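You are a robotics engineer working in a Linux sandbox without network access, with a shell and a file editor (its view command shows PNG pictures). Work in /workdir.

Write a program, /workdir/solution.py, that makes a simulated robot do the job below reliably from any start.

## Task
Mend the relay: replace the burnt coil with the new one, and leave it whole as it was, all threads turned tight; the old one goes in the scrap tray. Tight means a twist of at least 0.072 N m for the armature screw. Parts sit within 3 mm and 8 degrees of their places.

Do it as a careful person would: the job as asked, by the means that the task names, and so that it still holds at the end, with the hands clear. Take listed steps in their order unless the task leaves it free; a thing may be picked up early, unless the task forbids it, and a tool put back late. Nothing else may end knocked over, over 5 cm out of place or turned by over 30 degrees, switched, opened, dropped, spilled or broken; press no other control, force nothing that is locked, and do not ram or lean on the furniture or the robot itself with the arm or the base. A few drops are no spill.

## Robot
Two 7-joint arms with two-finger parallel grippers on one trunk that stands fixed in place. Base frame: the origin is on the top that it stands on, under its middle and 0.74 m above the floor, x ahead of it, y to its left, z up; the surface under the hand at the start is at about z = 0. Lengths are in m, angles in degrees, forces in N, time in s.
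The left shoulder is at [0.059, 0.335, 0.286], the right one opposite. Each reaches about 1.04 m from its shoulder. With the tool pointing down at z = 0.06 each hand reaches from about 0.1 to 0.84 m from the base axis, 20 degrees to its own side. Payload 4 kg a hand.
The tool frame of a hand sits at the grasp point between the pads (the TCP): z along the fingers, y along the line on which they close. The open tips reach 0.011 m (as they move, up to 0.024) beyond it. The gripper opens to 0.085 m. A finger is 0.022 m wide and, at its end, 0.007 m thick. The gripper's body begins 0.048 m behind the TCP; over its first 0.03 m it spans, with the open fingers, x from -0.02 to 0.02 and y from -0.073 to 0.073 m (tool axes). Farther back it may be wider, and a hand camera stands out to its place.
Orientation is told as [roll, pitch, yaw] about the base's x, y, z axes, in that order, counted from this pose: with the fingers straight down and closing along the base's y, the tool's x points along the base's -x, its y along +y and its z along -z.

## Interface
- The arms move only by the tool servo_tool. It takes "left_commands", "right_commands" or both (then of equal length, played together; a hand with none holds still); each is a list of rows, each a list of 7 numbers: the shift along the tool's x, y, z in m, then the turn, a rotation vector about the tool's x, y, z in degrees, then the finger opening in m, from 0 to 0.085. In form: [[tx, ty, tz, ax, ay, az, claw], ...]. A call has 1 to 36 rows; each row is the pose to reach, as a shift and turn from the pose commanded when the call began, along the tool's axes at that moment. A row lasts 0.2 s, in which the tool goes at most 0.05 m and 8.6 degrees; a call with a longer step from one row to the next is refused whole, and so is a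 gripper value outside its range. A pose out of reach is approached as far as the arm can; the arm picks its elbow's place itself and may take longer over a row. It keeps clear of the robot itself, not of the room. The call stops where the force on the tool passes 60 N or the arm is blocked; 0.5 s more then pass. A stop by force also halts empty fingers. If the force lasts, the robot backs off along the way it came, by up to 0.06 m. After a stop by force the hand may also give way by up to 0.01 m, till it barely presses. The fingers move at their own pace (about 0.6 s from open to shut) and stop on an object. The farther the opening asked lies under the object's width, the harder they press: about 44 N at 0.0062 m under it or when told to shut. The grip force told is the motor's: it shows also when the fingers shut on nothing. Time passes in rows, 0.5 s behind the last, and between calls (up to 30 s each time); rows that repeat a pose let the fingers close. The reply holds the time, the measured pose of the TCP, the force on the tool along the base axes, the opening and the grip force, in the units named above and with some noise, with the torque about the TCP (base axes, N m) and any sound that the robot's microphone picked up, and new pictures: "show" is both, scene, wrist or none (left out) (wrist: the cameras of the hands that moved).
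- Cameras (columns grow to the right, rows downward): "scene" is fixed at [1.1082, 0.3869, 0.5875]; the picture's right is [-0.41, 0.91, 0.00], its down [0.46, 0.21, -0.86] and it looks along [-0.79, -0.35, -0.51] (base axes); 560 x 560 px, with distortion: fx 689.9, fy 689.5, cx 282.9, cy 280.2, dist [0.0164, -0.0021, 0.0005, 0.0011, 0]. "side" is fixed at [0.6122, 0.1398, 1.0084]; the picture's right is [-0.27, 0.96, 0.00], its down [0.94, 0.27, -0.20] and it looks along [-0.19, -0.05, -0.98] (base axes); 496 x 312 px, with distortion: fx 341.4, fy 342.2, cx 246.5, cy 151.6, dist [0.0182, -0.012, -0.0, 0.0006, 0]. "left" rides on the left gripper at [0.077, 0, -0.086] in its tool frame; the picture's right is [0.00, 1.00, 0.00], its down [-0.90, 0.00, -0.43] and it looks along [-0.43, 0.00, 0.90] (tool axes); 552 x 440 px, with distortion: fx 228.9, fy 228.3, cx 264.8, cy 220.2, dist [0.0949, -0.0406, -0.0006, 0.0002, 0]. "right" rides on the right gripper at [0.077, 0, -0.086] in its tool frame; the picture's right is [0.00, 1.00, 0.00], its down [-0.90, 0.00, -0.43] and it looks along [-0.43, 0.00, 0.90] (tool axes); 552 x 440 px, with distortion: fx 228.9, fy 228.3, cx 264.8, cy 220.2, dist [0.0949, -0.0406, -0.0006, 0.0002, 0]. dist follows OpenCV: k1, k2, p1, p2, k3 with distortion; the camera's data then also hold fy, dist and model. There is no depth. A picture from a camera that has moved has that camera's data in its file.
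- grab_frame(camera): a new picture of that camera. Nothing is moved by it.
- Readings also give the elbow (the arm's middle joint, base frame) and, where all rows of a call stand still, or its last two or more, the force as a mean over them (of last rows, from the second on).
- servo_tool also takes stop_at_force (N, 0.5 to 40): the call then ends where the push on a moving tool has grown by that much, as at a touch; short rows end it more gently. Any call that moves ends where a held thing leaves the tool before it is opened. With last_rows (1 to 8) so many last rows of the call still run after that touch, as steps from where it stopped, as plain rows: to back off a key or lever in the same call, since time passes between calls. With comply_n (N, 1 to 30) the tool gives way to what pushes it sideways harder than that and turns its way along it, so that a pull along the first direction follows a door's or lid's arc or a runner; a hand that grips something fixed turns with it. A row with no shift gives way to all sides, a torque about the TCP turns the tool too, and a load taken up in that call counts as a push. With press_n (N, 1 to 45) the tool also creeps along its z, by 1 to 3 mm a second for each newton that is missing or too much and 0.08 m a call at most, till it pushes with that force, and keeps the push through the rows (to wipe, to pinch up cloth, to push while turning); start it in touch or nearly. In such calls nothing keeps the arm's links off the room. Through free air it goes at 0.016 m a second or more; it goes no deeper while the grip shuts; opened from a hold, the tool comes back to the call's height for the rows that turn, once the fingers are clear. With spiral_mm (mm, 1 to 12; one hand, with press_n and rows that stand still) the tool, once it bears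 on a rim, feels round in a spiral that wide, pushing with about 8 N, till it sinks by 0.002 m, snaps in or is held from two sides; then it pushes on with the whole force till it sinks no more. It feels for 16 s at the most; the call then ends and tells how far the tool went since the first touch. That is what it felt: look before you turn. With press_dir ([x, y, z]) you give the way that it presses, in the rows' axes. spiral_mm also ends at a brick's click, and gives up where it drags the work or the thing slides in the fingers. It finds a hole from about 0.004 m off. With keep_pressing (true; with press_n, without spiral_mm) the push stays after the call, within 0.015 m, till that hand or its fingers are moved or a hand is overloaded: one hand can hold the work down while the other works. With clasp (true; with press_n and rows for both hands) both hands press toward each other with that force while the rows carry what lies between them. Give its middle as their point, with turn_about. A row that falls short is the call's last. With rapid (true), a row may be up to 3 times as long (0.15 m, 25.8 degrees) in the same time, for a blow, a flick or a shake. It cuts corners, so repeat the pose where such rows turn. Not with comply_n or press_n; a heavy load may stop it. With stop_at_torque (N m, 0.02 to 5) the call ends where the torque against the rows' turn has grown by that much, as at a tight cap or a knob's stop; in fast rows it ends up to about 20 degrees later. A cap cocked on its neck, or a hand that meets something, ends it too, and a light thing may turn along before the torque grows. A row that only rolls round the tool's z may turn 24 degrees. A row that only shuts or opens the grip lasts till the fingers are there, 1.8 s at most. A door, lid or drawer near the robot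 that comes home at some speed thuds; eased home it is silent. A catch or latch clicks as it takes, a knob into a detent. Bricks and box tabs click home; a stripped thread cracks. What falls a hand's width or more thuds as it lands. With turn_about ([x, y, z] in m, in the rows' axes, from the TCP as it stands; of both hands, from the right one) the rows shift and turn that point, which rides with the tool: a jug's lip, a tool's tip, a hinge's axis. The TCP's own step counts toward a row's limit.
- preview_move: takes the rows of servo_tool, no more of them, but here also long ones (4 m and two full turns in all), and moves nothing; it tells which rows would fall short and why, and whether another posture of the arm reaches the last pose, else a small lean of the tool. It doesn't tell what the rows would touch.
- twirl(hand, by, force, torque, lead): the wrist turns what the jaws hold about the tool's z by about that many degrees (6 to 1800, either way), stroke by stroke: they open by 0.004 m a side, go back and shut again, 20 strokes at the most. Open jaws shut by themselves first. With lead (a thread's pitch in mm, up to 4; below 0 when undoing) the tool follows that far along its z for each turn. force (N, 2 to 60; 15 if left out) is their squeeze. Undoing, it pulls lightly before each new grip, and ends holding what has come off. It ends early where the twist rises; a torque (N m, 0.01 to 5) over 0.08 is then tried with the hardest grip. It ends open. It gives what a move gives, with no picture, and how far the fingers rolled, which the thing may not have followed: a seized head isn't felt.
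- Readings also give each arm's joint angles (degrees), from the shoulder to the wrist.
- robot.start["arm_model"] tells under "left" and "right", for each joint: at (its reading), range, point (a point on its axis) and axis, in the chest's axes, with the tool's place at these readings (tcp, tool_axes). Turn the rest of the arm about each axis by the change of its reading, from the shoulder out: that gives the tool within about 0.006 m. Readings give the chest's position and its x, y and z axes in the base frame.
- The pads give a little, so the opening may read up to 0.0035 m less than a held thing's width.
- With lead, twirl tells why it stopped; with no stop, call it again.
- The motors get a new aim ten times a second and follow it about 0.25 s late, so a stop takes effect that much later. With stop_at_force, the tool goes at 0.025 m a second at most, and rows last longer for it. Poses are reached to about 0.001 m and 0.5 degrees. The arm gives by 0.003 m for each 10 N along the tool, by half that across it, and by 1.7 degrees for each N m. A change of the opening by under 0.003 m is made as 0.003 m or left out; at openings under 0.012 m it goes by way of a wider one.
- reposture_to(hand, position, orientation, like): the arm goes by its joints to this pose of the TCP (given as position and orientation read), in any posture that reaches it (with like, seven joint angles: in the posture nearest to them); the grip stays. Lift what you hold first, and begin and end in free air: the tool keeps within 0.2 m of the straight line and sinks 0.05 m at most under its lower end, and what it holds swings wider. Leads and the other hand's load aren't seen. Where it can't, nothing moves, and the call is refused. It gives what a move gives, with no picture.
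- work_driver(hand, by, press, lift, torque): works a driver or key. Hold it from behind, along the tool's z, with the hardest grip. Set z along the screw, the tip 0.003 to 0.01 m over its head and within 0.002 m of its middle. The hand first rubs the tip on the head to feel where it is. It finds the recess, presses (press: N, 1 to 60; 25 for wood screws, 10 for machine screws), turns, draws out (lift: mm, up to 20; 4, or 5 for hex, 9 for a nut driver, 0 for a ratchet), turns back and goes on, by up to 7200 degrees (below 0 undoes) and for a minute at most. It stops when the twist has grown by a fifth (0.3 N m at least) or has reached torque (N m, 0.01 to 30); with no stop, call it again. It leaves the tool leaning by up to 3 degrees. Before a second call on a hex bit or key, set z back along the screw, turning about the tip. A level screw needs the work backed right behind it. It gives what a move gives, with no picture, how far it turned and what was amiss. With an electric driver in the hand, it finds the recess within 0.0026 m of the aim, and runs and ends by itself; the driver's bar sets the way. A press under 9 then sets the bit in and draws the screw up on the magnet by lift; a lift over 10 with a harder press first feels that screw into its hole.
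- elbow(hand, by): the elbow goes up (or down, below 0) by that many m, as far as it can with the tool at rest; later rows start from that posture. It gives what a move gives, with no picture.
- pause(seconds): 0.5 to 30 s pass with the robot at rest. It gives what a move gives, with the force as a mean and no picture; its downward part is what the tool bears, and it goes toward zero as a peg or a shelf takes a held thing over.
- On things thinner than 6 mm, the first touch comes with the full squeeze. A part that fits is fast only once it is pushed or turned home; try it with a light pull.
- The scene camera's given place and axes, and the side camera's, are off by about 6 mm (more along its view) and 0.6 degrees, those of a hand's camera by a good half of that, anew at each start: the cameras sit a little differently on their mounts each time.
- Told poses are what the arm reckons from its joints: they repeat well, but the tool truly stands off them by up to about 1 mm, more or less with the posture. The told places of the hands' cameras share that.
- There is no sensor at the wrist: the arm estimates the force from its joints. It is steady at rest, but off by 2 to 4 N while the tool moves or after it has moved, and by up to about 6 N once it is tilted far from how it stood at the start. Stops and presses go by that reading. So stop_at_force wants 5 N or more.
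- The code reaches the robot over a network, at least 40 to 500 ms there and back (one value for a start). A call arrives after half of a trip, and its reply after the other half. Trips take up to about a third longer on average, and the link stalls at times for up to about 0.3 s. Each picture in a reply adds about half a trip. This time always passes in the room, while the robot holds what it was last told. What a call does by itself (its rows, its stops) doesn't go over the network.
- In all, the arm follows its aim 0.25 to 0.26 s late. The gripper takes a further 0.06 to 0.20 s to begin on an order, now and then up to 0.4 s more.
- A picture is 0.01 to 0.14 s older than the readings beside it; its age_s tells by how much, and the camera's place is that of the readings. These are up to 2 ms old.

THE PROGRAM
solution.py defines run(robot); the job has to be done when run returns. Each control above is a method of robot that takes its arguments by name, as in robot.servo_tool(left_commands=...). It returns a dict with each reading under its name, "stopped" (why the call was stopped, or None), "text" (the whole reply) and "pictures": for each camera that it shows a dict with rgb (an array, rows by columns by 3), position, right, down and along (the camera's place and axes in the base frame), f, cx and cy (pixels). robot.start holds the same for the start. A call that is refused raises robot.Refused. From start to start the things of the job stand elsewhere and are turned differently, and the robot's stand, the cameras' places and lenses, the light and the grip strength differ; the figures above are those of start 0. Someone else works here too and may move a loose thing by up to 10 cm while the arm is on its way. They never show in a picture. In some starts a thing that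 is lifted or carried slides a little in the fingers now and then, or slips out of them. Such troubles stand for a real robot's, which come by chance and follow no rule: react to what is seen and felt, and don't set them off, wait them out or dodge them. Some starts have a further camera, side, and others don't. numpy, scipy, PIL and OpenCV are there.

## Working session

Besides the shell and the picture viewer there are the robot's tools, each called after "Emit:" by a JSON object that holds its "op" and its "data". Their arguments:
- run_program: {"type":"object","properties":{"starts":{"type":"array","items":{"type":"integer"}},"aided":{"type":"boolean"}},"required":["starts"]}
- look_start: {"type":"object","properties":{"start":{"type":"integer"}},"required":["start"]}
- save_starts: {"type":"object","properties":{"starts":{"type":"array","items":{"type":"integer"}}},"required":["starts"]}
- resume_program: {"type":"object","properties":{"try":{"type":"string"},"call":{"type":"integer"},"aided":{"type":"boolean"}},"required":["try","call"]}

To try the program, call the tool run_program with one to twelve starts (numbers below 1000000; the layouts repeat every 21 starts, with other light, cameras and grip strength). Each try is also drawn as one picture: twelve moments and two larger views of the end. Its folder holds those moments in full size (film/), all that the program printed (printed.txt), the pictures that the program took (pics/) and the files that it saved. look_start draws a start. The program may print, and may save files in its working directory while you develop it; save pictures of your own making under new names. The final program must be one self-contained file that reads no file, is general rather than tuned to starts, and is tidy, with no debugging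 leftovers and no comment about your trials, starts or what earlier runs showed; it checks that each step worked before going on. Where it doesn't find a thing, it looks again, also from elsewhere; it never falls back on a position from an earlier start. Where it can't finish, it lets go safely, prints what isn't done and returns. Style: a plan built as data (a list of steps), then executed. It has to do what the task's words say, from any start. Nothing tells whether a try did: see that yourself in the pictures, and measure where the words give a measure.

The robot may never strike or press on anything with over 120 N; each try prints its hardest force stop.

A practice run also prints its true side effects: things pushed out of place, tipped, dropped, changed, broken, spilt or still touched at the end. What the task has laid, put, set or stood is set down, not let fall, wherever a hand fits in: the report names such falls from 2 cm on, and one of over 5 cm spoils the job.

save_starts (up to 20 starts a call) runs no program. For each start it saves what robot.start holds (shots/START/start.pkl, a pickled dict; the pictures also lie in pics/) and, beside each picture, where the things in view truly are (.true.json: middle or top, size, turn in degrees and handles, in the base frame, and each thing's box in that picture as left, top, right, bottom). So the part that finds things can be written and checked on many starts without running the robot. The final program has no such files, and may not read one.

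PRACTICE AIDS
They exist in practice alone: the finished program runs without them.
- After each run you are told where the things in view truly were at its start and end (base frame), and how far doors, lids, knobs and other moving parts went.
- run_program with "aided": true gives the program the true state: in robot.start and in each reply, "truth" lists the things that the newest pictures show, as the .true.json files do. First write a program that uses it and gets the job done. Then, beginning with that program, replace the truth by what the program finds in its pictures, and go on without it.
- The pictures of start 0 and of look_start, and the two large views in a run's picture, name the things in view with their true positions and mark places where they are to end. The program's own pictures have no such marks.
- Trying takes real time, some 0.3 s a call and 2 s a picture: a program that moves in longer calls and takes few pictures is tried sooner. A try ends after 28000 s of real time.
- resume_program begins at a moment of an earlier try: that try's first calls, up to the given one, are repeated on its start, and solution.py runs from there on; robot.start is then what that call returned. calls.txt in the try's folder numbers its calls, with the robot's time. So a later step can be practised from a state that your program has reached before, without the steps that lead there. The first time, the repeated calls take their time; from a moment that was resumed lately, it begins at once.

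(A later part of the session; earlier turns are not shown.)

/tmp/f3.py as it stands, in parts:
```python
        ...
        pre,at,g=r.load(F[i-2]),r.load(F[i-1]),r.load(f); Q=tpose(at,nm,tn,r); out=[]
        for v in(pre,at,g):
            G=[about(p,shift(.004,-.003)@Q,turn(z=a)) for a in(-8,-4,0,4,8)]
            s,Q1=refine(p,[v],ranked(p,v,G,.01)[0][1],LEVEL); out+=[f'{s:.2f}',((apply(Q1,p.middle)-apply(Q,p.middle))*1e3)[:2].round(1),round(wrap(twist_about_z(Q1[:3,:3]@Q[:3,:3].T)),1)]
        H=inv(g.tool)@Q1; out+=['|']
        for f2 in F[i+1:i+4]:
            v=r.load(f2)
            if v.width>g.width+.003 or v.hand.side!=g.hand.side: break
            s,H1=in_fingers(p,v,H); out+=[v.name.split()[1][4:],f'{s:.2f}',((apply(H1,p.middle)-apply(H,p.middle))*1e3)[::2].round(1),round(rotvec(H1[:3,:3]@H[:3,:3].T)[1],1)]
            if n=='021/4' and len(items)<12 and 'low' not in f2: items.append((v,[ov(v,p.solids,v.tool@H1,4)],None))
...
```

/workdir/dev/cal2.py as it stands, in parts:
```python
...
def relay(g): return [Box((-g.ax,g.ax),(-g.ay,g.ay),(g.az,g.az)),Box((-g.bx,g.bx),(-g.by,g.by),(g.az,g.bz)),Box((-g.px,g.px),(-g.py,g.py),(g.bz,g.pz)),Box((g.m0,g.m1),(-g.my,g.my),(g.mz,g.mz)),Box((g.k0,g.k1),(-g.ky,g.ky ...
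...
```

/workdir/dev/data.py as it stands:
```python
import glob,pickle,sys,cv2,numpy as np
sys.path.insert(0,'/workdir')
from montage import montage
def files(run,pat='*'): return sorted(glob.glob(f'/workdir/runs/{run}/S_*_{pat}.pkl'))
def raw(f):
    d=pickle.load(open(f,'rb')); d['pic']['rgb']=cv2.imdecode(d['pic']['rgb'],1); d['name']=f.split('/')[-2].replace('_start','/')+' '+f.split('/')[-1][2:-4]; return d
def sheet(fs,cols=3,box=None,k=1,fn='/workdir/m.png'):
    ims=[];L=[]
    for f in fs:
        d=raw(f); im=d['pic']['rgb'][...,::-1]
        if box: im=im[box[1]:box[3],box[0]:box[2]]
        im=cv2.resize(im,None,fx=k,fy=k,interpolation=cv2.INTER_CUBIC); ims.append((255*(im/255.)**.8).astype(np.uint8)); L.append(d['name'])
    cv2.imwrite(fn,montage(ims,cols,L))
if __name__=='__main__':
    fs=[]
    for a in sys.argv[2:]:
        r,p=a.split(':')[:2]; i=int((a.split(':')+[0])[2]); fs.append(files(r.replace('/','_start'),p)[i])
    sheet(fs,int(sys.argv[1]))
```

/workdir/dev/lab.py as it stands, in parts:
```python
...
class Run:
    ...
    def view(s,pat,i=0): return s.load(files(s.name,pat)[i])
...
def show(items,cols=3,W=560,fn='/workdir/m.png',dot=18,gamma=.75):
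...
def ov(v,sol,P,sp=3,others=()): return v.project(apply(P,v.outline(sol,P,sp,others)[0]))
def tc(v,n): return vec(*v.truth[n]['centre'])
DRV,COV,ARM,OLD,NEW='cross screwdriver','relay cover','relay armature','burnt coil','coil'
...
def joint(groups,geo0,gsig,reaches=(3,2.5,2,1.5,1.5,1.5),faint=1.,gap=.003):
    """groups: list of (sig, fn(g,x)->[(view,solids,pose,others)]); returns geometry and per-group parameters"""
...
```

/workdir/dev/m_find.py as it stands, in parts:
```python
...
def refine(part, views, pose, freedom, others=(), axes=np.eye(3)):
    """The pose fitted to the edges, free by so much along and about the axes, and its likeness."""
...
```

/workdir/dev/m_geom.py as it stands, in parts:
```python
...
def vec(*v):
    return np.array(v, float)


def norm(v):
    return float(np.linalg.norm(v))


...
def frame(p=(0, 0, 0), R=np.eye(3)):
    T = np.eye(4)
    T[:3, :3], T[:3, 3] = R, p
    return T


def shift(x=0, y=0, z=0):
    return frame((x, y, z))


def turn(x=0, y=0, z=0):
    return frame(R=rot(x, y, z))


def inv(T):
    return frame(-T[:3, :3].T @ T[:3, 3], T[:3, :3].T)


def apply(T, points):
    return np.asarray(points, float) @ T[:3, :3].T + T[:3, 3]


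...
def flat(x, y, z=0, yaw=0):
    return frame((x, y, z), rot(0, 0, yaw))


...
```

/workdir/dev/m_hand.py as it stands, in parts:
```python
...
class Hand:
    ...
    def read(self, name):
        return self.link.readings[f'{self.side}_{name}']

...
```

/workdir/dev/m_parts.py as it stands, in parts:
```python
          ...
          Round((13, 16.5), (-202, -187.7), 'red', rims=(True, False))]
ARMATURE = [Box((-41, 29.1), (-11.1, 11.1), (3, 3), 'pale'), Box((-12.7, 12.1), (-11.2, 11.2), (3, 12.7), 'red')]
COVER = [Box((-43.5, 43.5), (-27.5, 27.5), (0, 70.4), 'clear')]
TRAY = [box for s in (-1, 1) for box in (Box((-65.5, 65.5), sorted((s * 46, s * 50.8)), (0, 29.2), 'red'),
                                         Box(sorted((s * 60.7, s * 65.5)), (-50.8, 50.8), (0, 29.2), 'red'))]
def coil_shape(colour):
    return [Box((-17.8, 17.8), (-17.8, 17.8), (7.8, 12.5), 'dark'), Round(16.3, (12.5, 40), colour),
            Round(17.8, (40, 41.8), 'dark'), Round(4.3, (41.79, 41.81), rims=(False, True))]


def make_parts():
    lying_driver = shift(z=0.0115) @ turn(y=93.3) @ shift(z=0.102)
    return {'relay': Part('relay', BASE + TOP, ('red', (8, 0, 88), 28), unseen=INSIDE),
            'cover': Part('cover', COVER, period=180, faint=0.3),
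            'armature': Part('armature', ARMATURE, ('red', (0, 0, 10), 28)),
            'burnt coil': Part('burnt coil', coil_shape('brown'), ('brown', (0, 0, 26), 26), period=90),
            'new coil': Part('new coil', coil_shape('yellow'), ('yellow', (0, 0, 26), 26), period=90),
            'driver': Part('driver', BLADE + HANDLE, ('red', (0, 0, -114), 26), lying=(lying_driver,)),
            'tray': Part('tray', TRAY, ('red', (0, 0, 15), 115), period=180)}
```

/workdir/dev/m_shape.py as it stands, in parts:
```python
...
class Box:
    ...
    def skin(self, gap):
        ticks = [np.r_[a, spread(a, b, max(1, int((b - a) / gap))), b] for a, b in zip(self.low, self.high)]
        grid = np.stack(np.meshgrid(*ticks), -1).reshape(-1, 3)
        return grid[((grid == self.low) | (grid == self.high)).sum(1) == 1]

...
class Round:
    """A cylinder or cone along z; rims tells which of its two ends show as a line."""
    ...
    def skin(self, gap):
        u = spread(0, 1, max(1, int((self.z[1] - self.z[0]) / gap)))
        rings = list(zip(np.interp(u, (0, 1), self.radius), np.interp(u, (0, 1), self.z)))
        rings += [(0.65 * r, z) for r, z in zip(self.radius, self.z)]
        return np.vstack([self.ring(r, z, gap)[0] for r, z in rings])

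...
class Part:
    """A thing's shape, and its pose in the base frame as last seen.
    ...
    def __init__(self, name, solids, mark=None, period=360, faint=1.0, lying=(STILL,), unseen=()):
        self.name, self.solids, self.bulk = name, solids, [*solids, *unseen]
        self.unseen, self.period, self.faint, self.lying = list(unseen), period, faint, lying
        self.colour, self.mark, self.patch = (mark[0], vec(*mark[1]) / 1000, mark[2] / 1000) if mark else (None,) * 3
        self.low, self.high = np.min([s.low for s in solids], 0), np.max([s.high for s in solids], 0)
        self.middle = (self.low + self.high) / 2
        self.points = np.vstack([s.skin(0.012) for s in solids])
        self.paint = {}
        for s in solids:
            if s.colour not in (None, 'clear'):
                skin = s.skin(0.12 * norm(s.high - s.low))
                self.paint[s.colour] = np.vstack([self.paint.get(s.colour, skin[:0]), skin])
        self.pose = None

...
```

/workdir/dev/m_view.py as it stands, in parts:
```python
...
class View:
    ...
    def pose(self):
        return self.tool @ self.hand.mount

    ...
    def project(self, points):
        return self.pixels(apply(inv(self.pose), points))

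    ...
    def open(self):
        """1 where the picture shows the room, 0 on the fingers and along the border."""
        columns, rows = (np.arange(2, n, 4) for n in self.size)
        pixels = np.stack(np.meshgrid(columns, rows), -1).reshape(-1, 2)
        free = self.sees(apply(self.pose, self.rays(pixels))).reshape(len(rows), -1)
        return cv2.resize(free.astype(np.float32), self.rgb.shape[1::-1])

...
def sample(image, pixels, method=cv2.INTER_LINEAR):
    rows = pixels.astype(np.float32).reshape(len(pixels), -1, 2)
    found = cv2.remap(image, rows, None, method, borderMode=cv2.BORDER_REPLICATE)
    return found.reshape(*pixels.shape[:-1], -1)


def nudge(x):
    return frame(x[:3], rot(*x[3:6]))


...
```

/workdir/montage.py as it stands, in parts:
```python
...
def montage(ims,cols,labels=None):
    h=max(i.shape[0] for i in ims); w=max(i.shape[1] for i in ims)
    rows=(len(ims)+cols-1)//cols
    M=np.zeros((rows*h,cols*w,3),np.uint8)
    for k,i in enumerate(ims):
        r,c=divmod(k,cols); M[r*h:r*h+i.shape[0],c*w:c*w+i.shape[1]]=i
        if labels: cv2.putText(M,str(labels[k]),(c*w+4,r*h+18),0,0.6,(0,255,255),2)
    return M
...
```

View /workdir/m.png

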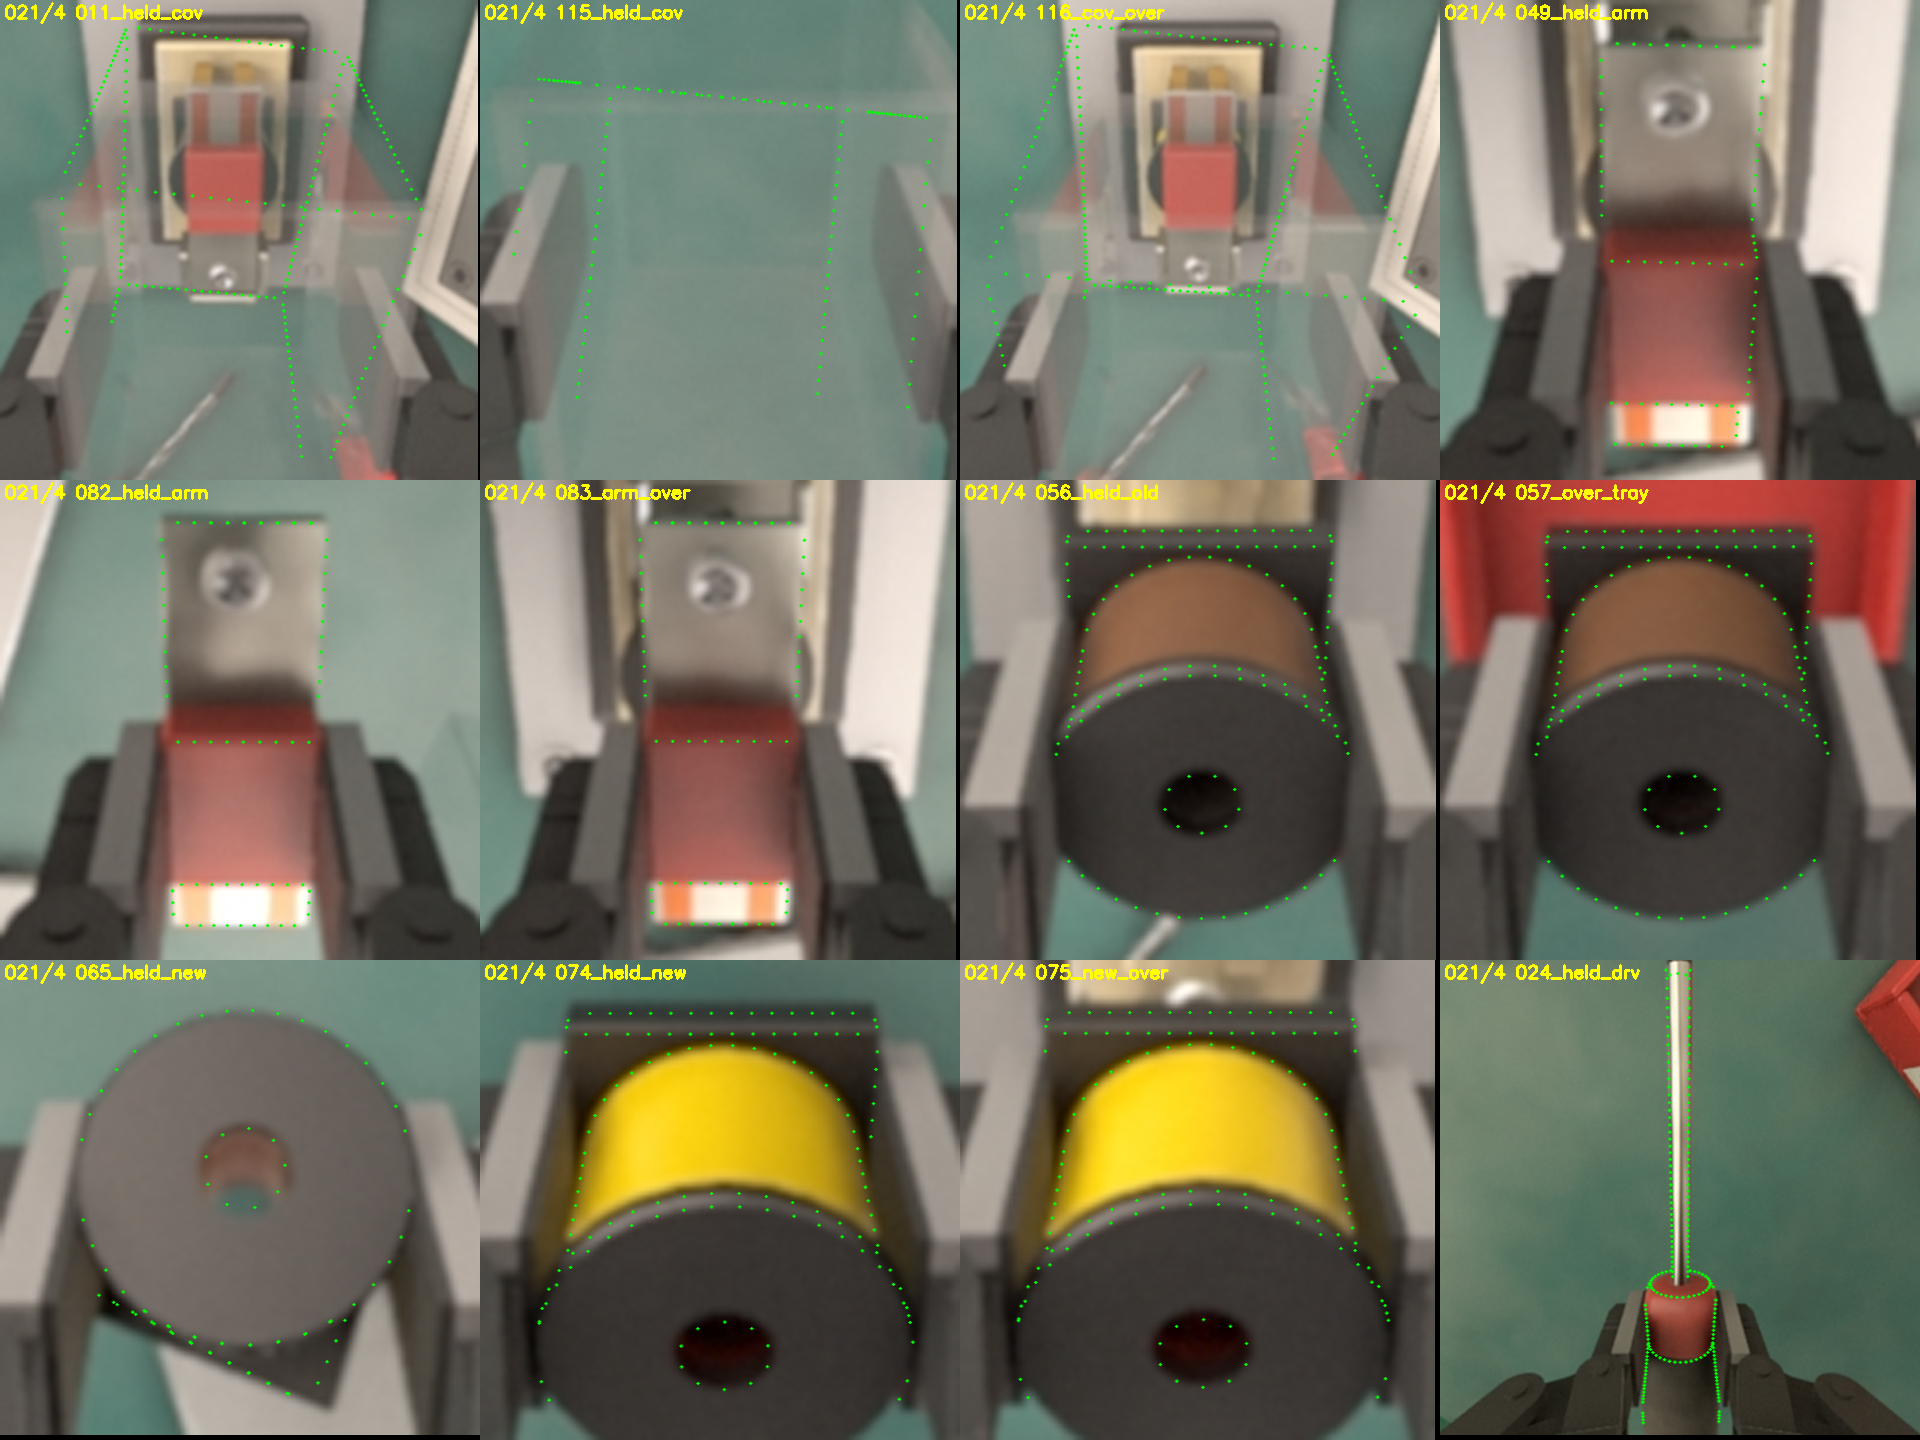

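```bash
cd /workdir; cat > /tmp/s4.py <<'E'
from lab import *
ims=[];L=[]
for n,p,i in(('021/4','cov_far',0),('021/4','pre_cov',-1),('021/4','at_cov',-1),('021/15','cov_far',0),('021/15','pre_cov',-1),('021/16','loose',0)):
    v=Run(n).view(p,i); c=v.project(tc(v,COV)[None])[0].astype(int); r=int(.075*v.focal[0]/norm(tc(v,COV)-v.pose[:3,3]))
    im=cv2.GaussianBlur(v.rgb,None,.7)[max(0,c[1]-r):c[1]+r,max(0,c[0]-r):c[0]+r,::-1]; m=np.median(im.reshape(-1,3),0)
    ims.append(cv2.resize(np.clip((im-m)*4+128,0,255).astype(np.uint8),(560,560),interpolation=cv2.INTER_CUBIC)); L.append(v.name)
cv2.imwrite('m.png',montage(ims,3,L))
E
./py /tmp/s4.py
```

```text
(no output)
```

View /workdir/m.png

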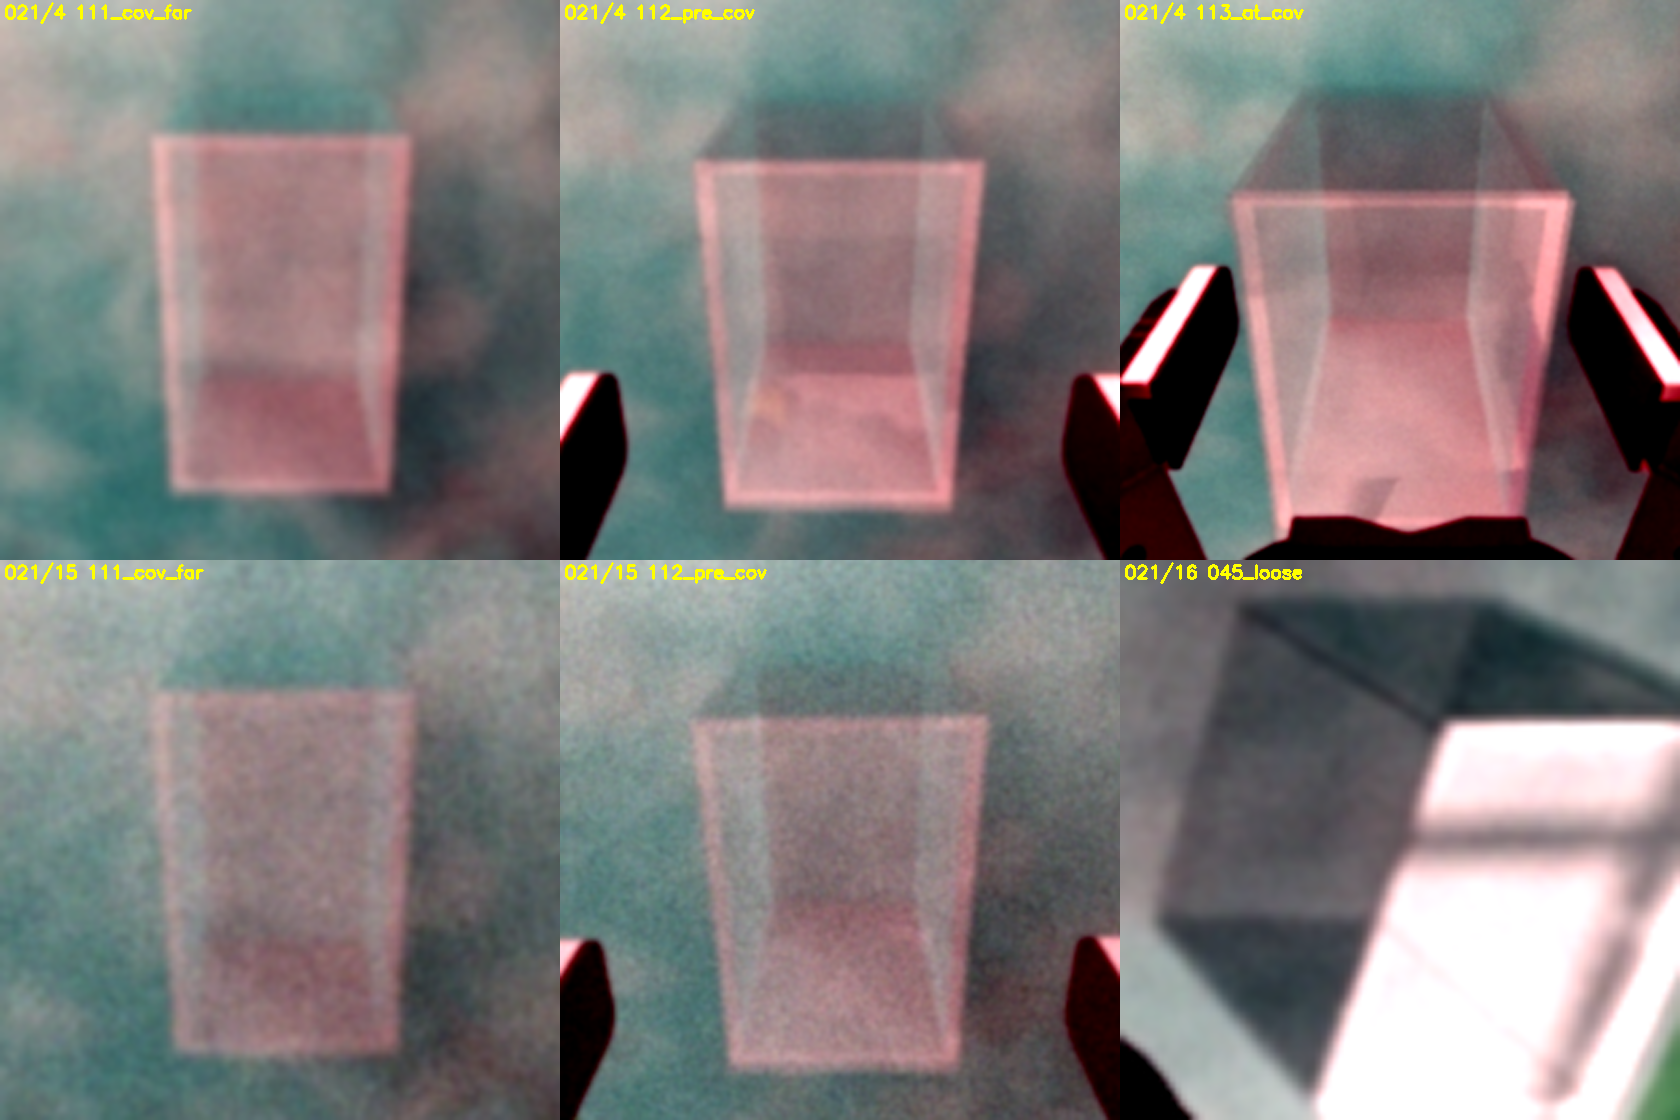

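```bash
cd /workdir; cat > dev/parts2.py <<'E'
from lab import *
def coil(g): return [Box((-g.f,g.f),(-g.f,g.f),(g.f0,g.f1)),Round(g.w,(g.f1,g.t0)),Round(g.t,(g.t0,g.t1)),Round(g.h,(g.t1-.01,g.t1+.01),rims=(False,True))]
def arm(g): return [Box((g.x0,g.x1),(-g.y,g.y),(g.z0,g.z)),Box((g.k0,g.k1),(-g.ky,g.ky),(g.z,g.kz)),Round(g.sr,(g.sz,g.sz+.02),at=(g.sx,0),rims=(False,True))]+[Box((g.k1,g.c1),sorted((s*g.cy0,s*g.cy1)),(g.z+.1,g.z+.1)) for s in(-1,1)]
def cover(g): return [Box((-g.x,g.x),(-g.y,g.y),(g.z1,g.z1)),Box((-g.ix,g.ix),(-g.iy,g.iy),(g.z1,g.z1))]
items=[]
def go(model,geo,sig,pats,held,name,pose,runs,faint=1.,pick=(1,2),reach=(3,3,2,2,1.5,1.5,1.5)):
    groups=[]
    for n in runs:
        r=Run(n); V=[r.view(*p) for p in pats]; W=[r.view(*p) for p in held]; t=V[0].truth[name]; P=pose(vec(*t['centre']),t['yaw']); P[:3,3]+=r.relay['left'][:3,3]*[1,1,0]-np.round(r.relay['left'][:3,3],2)*[1,1,0]
        def fn(g,x,V=V,W=W,P=P):
            Q=P@nudge(x); H=inv(V[-1].tool)@Q; H=frame(H[:3,3]*[1,0,1]+[0,x[6],0],np.round(H[:3,:3]))
            return [(v,model(g),Q,()) for v in V]+[(v,model(g),v.tool@H,()) for v in W]
        groups.append(([.001,.001,.0003,0,0,1,.0003],fn))
    g,X=joint(groups,geo,sig,reach,faint); print((np.array(X)*([1e3]*3+[1]*3+[1e3]))[:,[0,1,2,5,6]].round(1).tolist())
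    S=groups[1][1](g,X[1]); items.extend((v,[ov(v,s,P,4)],None) for v,s,P,o in [S[i] for i in pick])
F=['021/2','021/4','021/15','021/16']
go(coil,dict(f=17.8,f0=7.8,f1=12.5,w=16.3,t0=39,t=17.8,t1=41.8,h=4.3),{'*':1},[('tabs0',),('tabs1',),('tabs2',),('pre_new',-1),('at_new',-1)],[('held_new',-1),('new_over',)],NEW,lambda c,y:flat(c[0],c[1],0,y),F,pick=(0,3,4,5))
go(arm,dict(x0=-41,x1=29.1,y=11.1,z0=0,z=3,k0=-12.7,k1=12.1,ky=11.2,kz=12.7,c1=27.9,cy0=4.7,cy1=9.3,sr=4,sz=4,sx=-33),{'*':1},[('arm_far',),('new_side',),('tabs1',),('pre_arm',-1),('at_arm',-1)],[('held_arm',-1),('arm_over',)],ARM,lambda c,y:flat(c[0],c[1],0,y+180)@shift(.006),F,pick=(0,3,4,5))
go(cover,dict(x=43.5,y=27.5,z1=70.4,ix=41,iy=25),{'*':1},[('cov_far',),('arm_far',),('loose',),('pre_cov',-1),('at_cov',-1)],[('held_cov',-1)],COV,lambda c,y:flat(c[0],c[1],0,y),F,.3,pick=(0,3,4,5),reach=(2,2,1.5,1.5,1.5))
show(items,4,480,dot=14)
E
./py dev/parts2.py
```

```text
share [0.7  0.74 0.72 0.76]
{'f': 17.83, 'f0': 7.85, 'f1': 12.33, 'w': 16.18, 't0': 40.2, 't': 17.86, 't1': 41.77, 'h': 3.86}
[[0.1, -0.4, 0.2, 0.2, 0.0], [1.1, -0.4, 0.0, 0.4, -0.1], [-0.4, 0.5, -0.0, 0.1, -0.1], [0.1, 0.1, -0.1, -0.2, 0.0]]
share [0.84 0.83 0.79 0.82]
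{'x0': -41.04, 'x1': 29.0, 'y': 11.07, 'z0': 2.75, 'z': 2.87, 'k0': -12.57, 'k1': 11.97, 'ky': 11.19, 'kz': 12.62, 'c1': 28.93, 'cy0': 4.75, 'cy1': 9.25, 'sr': 3.57, 'sz': 3.65, 'sx': -32.96}
[[0.2, 0.5, 0.3, 0.4, -0.0], [0.1, 0.7, -0.1, 0.4, 0.0], [0.6, 0.1, 0.2, -0.1, -0.1], [0.0, 0.3, -0.2, 0.6, -0.0]]
share [0.78 0.83 0.74 0.84]
{'x': 43.73, 'y': 27.53, 'z1': 70.47, 'ix': 41.0, 'iy': 25.0}
[[0.5, 0.0, -0.1, 0.2, 0.1], [1.1, -0.4, 0.1, 0.2, -0.2], [-0.2, -0.0, 0.2, -0.1, -0.0], [0.1, 0.1, -0.2, 0.2, 0.1]]
```

View /workdir/m.png

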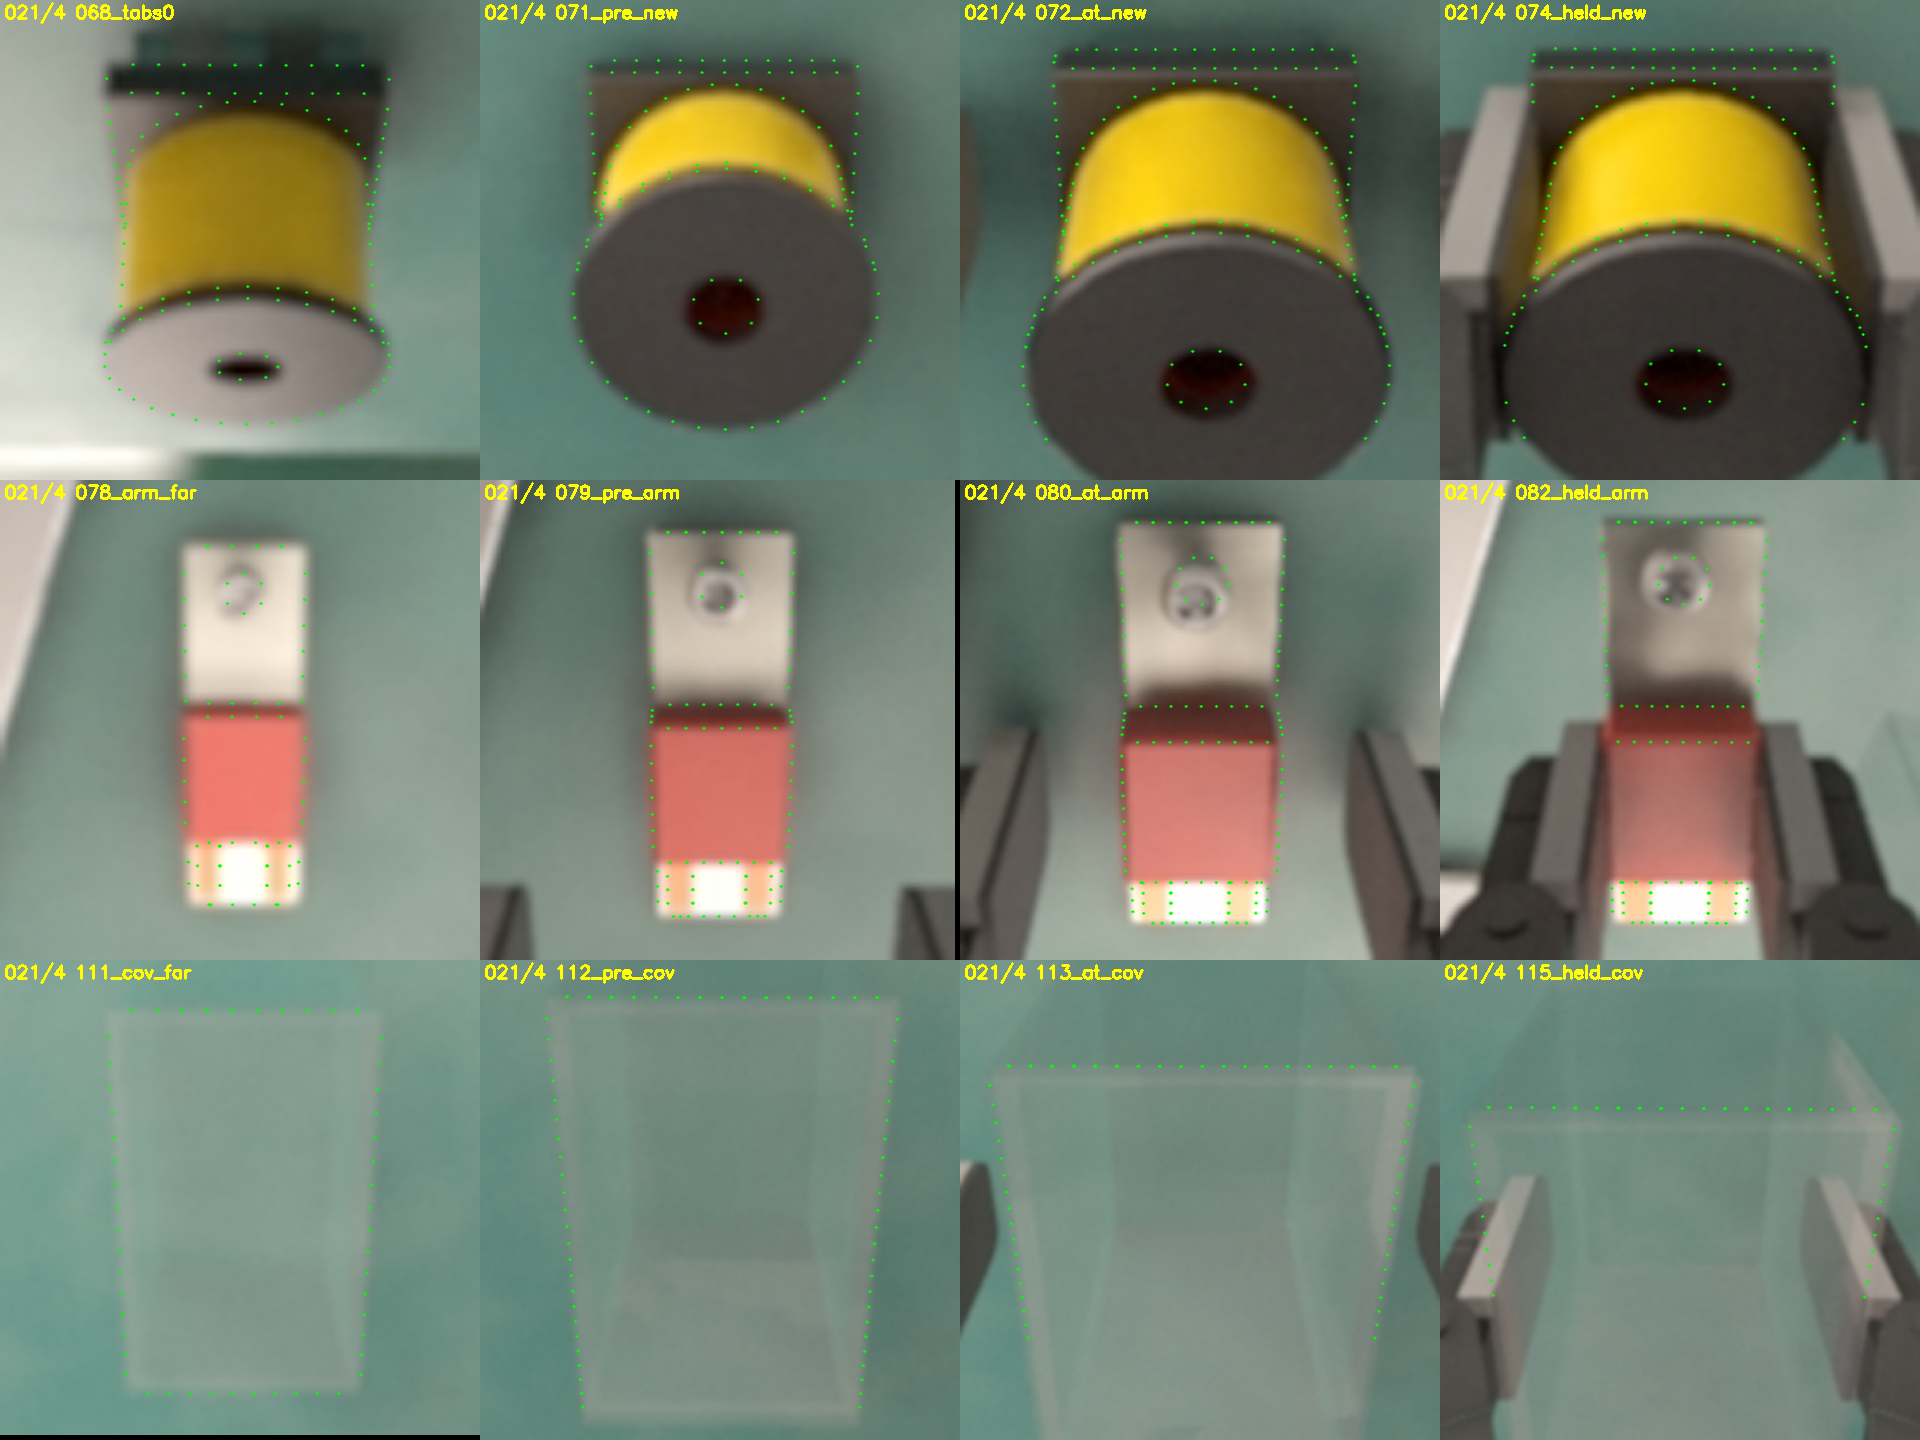

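```bash
cd /workdir; python - <<'E'
s=open('dev/m_parts.py').read()
a=s.index('ARMATURE = '); b=s.index('TRAY = ')
s=s[:a]+'''ARMATURE = [Box((-41, 29), (-11.1, 11.1), (2.9, 2.9), 'pale'), Box((-12.6, 12), (-11.2, 11.2), (2.9, 12.6), 'red'),
            Box((12, 28.9), (4.75, 9.25), (3, 3)), Box((12, 28.9), (-9.25, -4.75), (3, 3))]
LID = [Box((-43.7, 43.7), (-27.5, 27.5), (70.5, 70.5))]
WALLS = [Box((-43.7, 43.7), (-27.5, 27.5), (0, 70.5), 'clear')]
'''+s[b:]
s=s.replace("(7.8, 12.5), 'dark'), Round(16.3, (12.5, 40), colour),","(7.8, 12.3), 'dark'), Round(16.2, (14, 40.2), colour),").replace("Round(17.8, (40, 41.8), 'dark'), Round(4.3,","Round(17.8, (40.2, 41.8), 'dark'), Round(4.6,")
s=s.replace("Part('cover', COVER, period=180, faint=0.3)","Part('cover', LID, period=180, faint=0.3, unseen=WALLS)")
s=s.replace("('red', (0, 0, 10), 28))","('red', (0, 0, 10), 28), unseen=[Box((-41, 29), (-11, 11), (0, 2))])")
s=s.replace("26), period=90)","26), period=90, unseen=TABS)").replace("TRAY = [","TABS = [Box((-14, 14), (-14, 14), (0, 7))]\nTRAY = [")
open('dev/m_parts.py','w').write(s)
s=open('dev/m_shape.py').read()
s=s.replace("np.min([s.low for s in solids], 0), np.max([s.high for s in solids], 0)","np.min([s.low for s in self.bulk], 0), np.max([s.high for s in self.bulk], 0)").replace("self.points = np.vstack([s.skin(0.012) for s in solids])","self.points = np.vstack([s.skin(0.012) for s in self.bulk])")
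open('dev/m_shape.py','w').write(s)
s=open('/tmp/f3.py').read()
s=s.replace("for v in(pre,at,g):","for v in(pre,at):").replace("H=inv(g.tool)@Q1; out+=['|']","""H=inv(at.tool)@Q1; H[1,3]=0; out+=['|']
        if np.abs(H[:3,:3]).max(0).min()>.99 and nm!='driver': H[:3,:3]=np.round(H[:3,:3])""").replace("F[i+1:i+4]","F[i:i+4]").replace("v.name.split()[1][4:]","v.name.split()[1][4:8]")
open('/tmp/f3.py','w').write(s)
E
./py /tmp/f3.py | grep -v drv
```

```text
2 cov 0.65 [-2.3  1.8] 3.4 0.72 [-1.4 -0.7] 0.2 | grip 0.61 [12.9  8.2] -6.1 held 0.39 [0.3 0.5] 0.6 low_ 0.55 [8.1 5.9] 9.3
2 cov 0.82 [-1.4  0. ] -0.0 0.75 [-0.9 -0.3] -0.0 | grip 0.56 [-0.5  0.4] -0.8 held 0.53 [-0.6  0.3] -1.0 cov_ 0.47 [-0.5  0.3] -0.9 cov_ 0.61 [ 9.  10.7] -11.8
4 cov 0.66 [-2.2 -2.2] -2.9 0.70 [-1.3 -0.6] -0.1 | grip 0.46 [0.1 0.7] 0.4 held 0.47 [10.3 10.4] 13.4 low_ 0.49 [0.  0.6] 0.3
4 cov 0.84 [-1.4  0.3] -0.0 0.79 [-1.1  0. ] 0.3 | grip 0.57 [-0.5  0.2] 0.1 held 0.54 [-0.6  0.2] 0.0 cov_ 0.42 [ 0.5 -0.4] 0.7 cov_ 0.61 [10.6 10.3] -7.7
15 cov 0.64 [14.7  2.3] 4.2 0.59 [-1.3 -1. ] -0.1 | grip 0.59 [12.4 11.9] -6.1 held 0.44 [10.6  8. ] 12.3 low_ 0.42 [-0.  -0.6] -0.6
15 cov 0.81 [ 0.1 -0. ] 0.1 0.68 [ 0.3 -0.6] -0.4 | grip 0.43 [1.4 0. ] 0.9 held 0.50 [ 1.1 -0.9] 0.2 cov_ 0.43 [8. 6.] 10.2 cov_ 0.58 [11.2 14.4] -11.0
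16 cov 0.69 [-2.   2.7] 4.0 0.67 [-1.1 -0.9] 0.3 | grip 0.61 [10.  2.] -11.5 held 0.34 [0.2 0.7] 0.7 low_ 0.49 [-0.1  0.5] 0.3
16 cov 0.87 [-0.6 -0.2] 0.2 0.76 [ 0.  -0.6] 0.2 | grip 0.52 [0.6 0. ] 0.6 held 0.49 [0.8 0.1] 0.8 cov_ 0.40 [0.7 0.1] 0.6 cov_ 0.62 [11.9 10.8] -7.1
17 cov 0.68 [-1.9 -3.5] -4.5 0.62 [13.3 -1.9] -0.2 | grip 0.57 [11.7  9.8] 9.0 held 0.34 [17.4 -1.7] 28.6 low_ 0.40 [12.3  6.1] 27.0
2 arm 0.82 [ 1. -0.] 0.3 0.86 [ 1.1 -0.2] 0.2 | grip 0.76 [ 0.7 -1.2] 2.0 held 0.76 [ 0.5 -0.6] 0.6 low_ 0.77 [ 1.1 -1.5] 1.3
2 arm 0.84 [-0.   0.2] 0.3 0.88 [0.1 0.3] 0.3 | grip 0.80 [ 0.7 -1.4] 1.7 held 0.71 [ 0.5 -1.1] 1.6 arm_ 0.73 [ 0.3 -0.8] 0.9 low_ 0.76 [ 0.6 -1.3] 1.7
4 arm 0.84 [ 0.7 -0.5] 0.5 0.80 [ 0.1 -0.6] 0.8 | grip 0.77 [ 0.5 -1. ] -0.1 held 0.80 [-0.6  0. ] 0.1 low_ 0.80 [ 0.  -0.5] -0.3
4 arm 0.84 [-0.1  0.4] 0.3 0.82 [-0.   0.2] 0.2 | grip 0.81 [ 0.4 -0.7] 1.0 held 0.76 [-0.8  1.2] -0.1 arm_ 0.77 [-0.1  0.2] -0.2 low_ 0.78 [ 0.6 -1.1] 1.1
15 arm 0.74 [ 0.2 -0.4] 0.2 0.81 [ 1.1 -0.9] 0.3 | grip 0.75 [-0.2  0.5] 0.2 held 0.70 [ 0.2 -0.1] 0.3 low_ 0.72 [ 0.8 -0.9] 1.2
15 arm 0.82 [0.4 0.2] -0.2 0.85 [0.8 0.2] -0.2 | grip 0.73 [ 0.7 -1.3] 1.6 held 0.73 [-0.1  0.7] -3.6 arm_ 0.73 [ 0.2 -0.2] -0.1 low_ 0.68 [ 0.7 -1.1] 1.5
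16 arm 0.80 [ 0.8 -0.5] 0.2 0.79 [ 1.1 -0.7] 0.4 | grip 0.75 [-0.   0.3] 0.7 held 0.75 [ 0.7 -0.7] 1.0 low_ 0.78 [ 1.4 -1.6] 1.2
16 arm 0.86 [ 0.1 -0.4] 0.4 0.84 [-0.2  0.1] 0.4 | grip 0.79 [ 0.  -0.3] 0.6 held 0.80 [0.4 0.1] -3.3 arm_ 0.75 [ 0.5 -0.9] 0.7 low_ 0.76 [ 1.3 -1.6] 0.3
17 arm 0.85 [ 1.1 -0.3] -0.1 0.86 [ 1.1 -0.4] 0.1 | grip 0.80 [ 0.3 -0.6] 0.6 held 0.83 [2.4 4.5] -21.9
17 arm 0.83 [ 0.7 -0.2] 0.0 0.81 [ 1.2 -0.1] 0.3 | grip 0.80 [ 1.6 -1.6] 0.6 held 0.82 [1.8 4.5] -24.4
2 old 0.68 [-1.2 -0.1] 0.9 0.57 [-1.5  0. ] -0.2 | grip 0.56 [-23.3   5.4] -35.8 held 0.67 [0.6 0.1] 1.5 over 0.64 [0.4 0.3] 1.5 low_ 0.63 [ 0.7 -0. ] 1.6
4 old 0.68 [-1.4 -0.6] 1.7 0.58 [-1.6 -0.4] 0.0 | grip 0.48 [ 0.7 -0.3] 1.7 held 0.72 [-0.1  1. ] 1.7 over 0.65 [-0.1  1. ] 1.6 low_ 0.62 [-1.  1.] -0.8
15 old 0.63 [-0.3 -0.1] 1.0 0.51 [-1.4 -0. ] -1.0 | grip 0.55 [-24.3   7.8] -34.0 held 0.66 [0.5 0.3] 1.4 over 0.65 [0.4 0.3] 1.3 low_ 0.65 [0.4 0.4] 1.4
16 old 0.70 [-0.8 -0.1] 1.3 0.53 [-0.1 -0.4] -0.8 | grip 0.54 [-23.5   8.8] -31.5 held 0.70 [-0.5  0.3] -0.9 over 0.65 [-0.8  0.5] -1.1 low_ 0.66 [-0.3  0.2] -0.6
2 new 0.64 [ 0.8 -0.6] -0.7 0.68 [ 0.9 -0.2] -0.2 | grip 0.61 [-0.3  0.2] -0.2 held 0.69 [-0.  0.] 0.0 low_ 0.60 [-0.2  0.1] -0.2
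2 new 0.64 [0.3 0.4] 1.3 0.63 [0.4 0.3] 0.4 | grip 0.46 [-1.2 -0.1] -1.1 held 0.53 [-1.2 -0.1] -1.1 new_ 0.54 [-0.5 -0.2] -1.8
4 new 0.51 [3.8 5.1] -3.8 0.56 [2.7 2.9] -4.5 | grip 0.63 [-0.6  3.5] -11.9 held 0.61 [-1.   2.4] -14.7 low_ 0.58 [-2.5  5.3] -11.7
4 new 0.69 [-1.1  0.6] 0.3 0.72 [-1.1  0.2] 0.5 | grip 0.59 [-7.   9.2] 3.3 held 0.52 [ 0.4 -0.8] -0.1 new_ 0.56 [ 0.1 -1.1] -1.0
15 new 0.70 [-0.2 -0.2] -0.5 0.77 [-0.4 -0. ] -0.5 | grip 0.65 [-0.6  1.2] -0.2 held 0.64 [-0.7  1.3] -0.0 low_ 0.57 [-0.3  0.8] -0.4
15 new 0.60 [0.4 0.4] 0.6 0.59 [0.3 0.4] -0.7 | grip 0.42 [-0.  -0.2] -0.5 held 0.49 [-0.2 -0.1] -0.4 new_ 0.49 [ 0.1 -0. ] -0.1
16 new 0.61 [-0.4  0.8] 1.0 0.69 [-0.1  0.5] 1.0 | grip 0.63 [-0.6  0.6] -1.1 held 0.60 [ 0.3 -0.3] 0.5 low_ 0.62 [-0.8  1.2] -0.6
16 new 0.66 [ 0.  -0.3] 0.0 0.69 [ 0.1 -0.1] -0.1 | grip 0.49 [ 0.1 -0.6] -0.8 held 0.55 [ 0.2 -0.7] -0.7 new_ 0.57 [-3.2  5.4] 3.7
```

```bash
cd /workdir; cat > /tmp/t1.py <<'E'
from lab import *
P=make_parts(); p=P['new coil']; ims=[];L=[]
for n in('021/2','021/4','021/15','021/16'):
    r=Run(n); V=[r.view(k) for k in('tabs0','tabs1','tabs2')]; t=V[0].truth[NEW]
    s,Q=refine(p,V[:2],flat(*t['centre'][:2],r.relay['left'][2,3],t['yaw']),(.003,.003,.0005,0,0,3))
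    for v in V[::2]:
        eye=apply(inv(Q),v.pose[:3,3]); a=90*round(math.degrees(math.atan2(eye[1],eye[0]))/90); F=Q@turn(z=a)
        u,z=np.meshgrid(np.arange(-20,20.1,.25),np.arange(10,-4,-.25)); pts=np.stack([0*u+14,u,z],-1)/1e3
        im=sample(v.rgb,v.project(apply(F,pts))); ims.append(cv2.resize(np.clip(im[...,::-1]*3,0,255).astype(np.uint8),None,fx=4,fy=4)); L.append(f'{n} az {a}')
        g=im[(z[:,0]>.5)&(z[:,0]<4),:,1].mean(0); print(n,a,g[::6].round().astype(int))
cv2.imwrite('m.png',montage(ims,2,L))
E
./py /tmp/t1.py
```

```text
021/2 180 [39 32 26 20 18 13 12 12 12 10 11 12 12 13 14 13 14 16 16 16 19 25 36 41 77 87 92]
021/2 -90 [49 58 71 73 77 81 80 76 73 67 68 68 70 70 70 69 67 69 68 68 68 71 71 73 76 79 81]
021/4 90 [ 55  47  41  37  35  35  32  25  22  22  22  24  35  39  39  37  36  38  41  41  43  47  46  75 108 118 130]
021/4 180 [102 102 107 112 112 105  91  90  89  89  89  89  89  89  90  90  90  90  90  89  90  89  90  96 101 102 106]
021/15 0 [33 25 20 19 18 13 12 11 10 10 13 13 12 11 11 12 12 14 15 14 15 20 28 40 70 82 92]
021/15 90 [70 68 69 74 81 78 70 63 65 63 62 62 67 68 67 66 64 63 63 62 67 67 65 69 72 74 76]
021/16 0 [ 53  45  37  32  32  23  20  20  20  19  20  20  20  21  22  23  23  24  24  27  31  39  46  57  93 103 115]
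021/16 90 [ 94  93  92  99 102 102  93  84  82  82  81  82  87  88  88  86  84  84  83  84  87  89  89  92  94  96  99]
```

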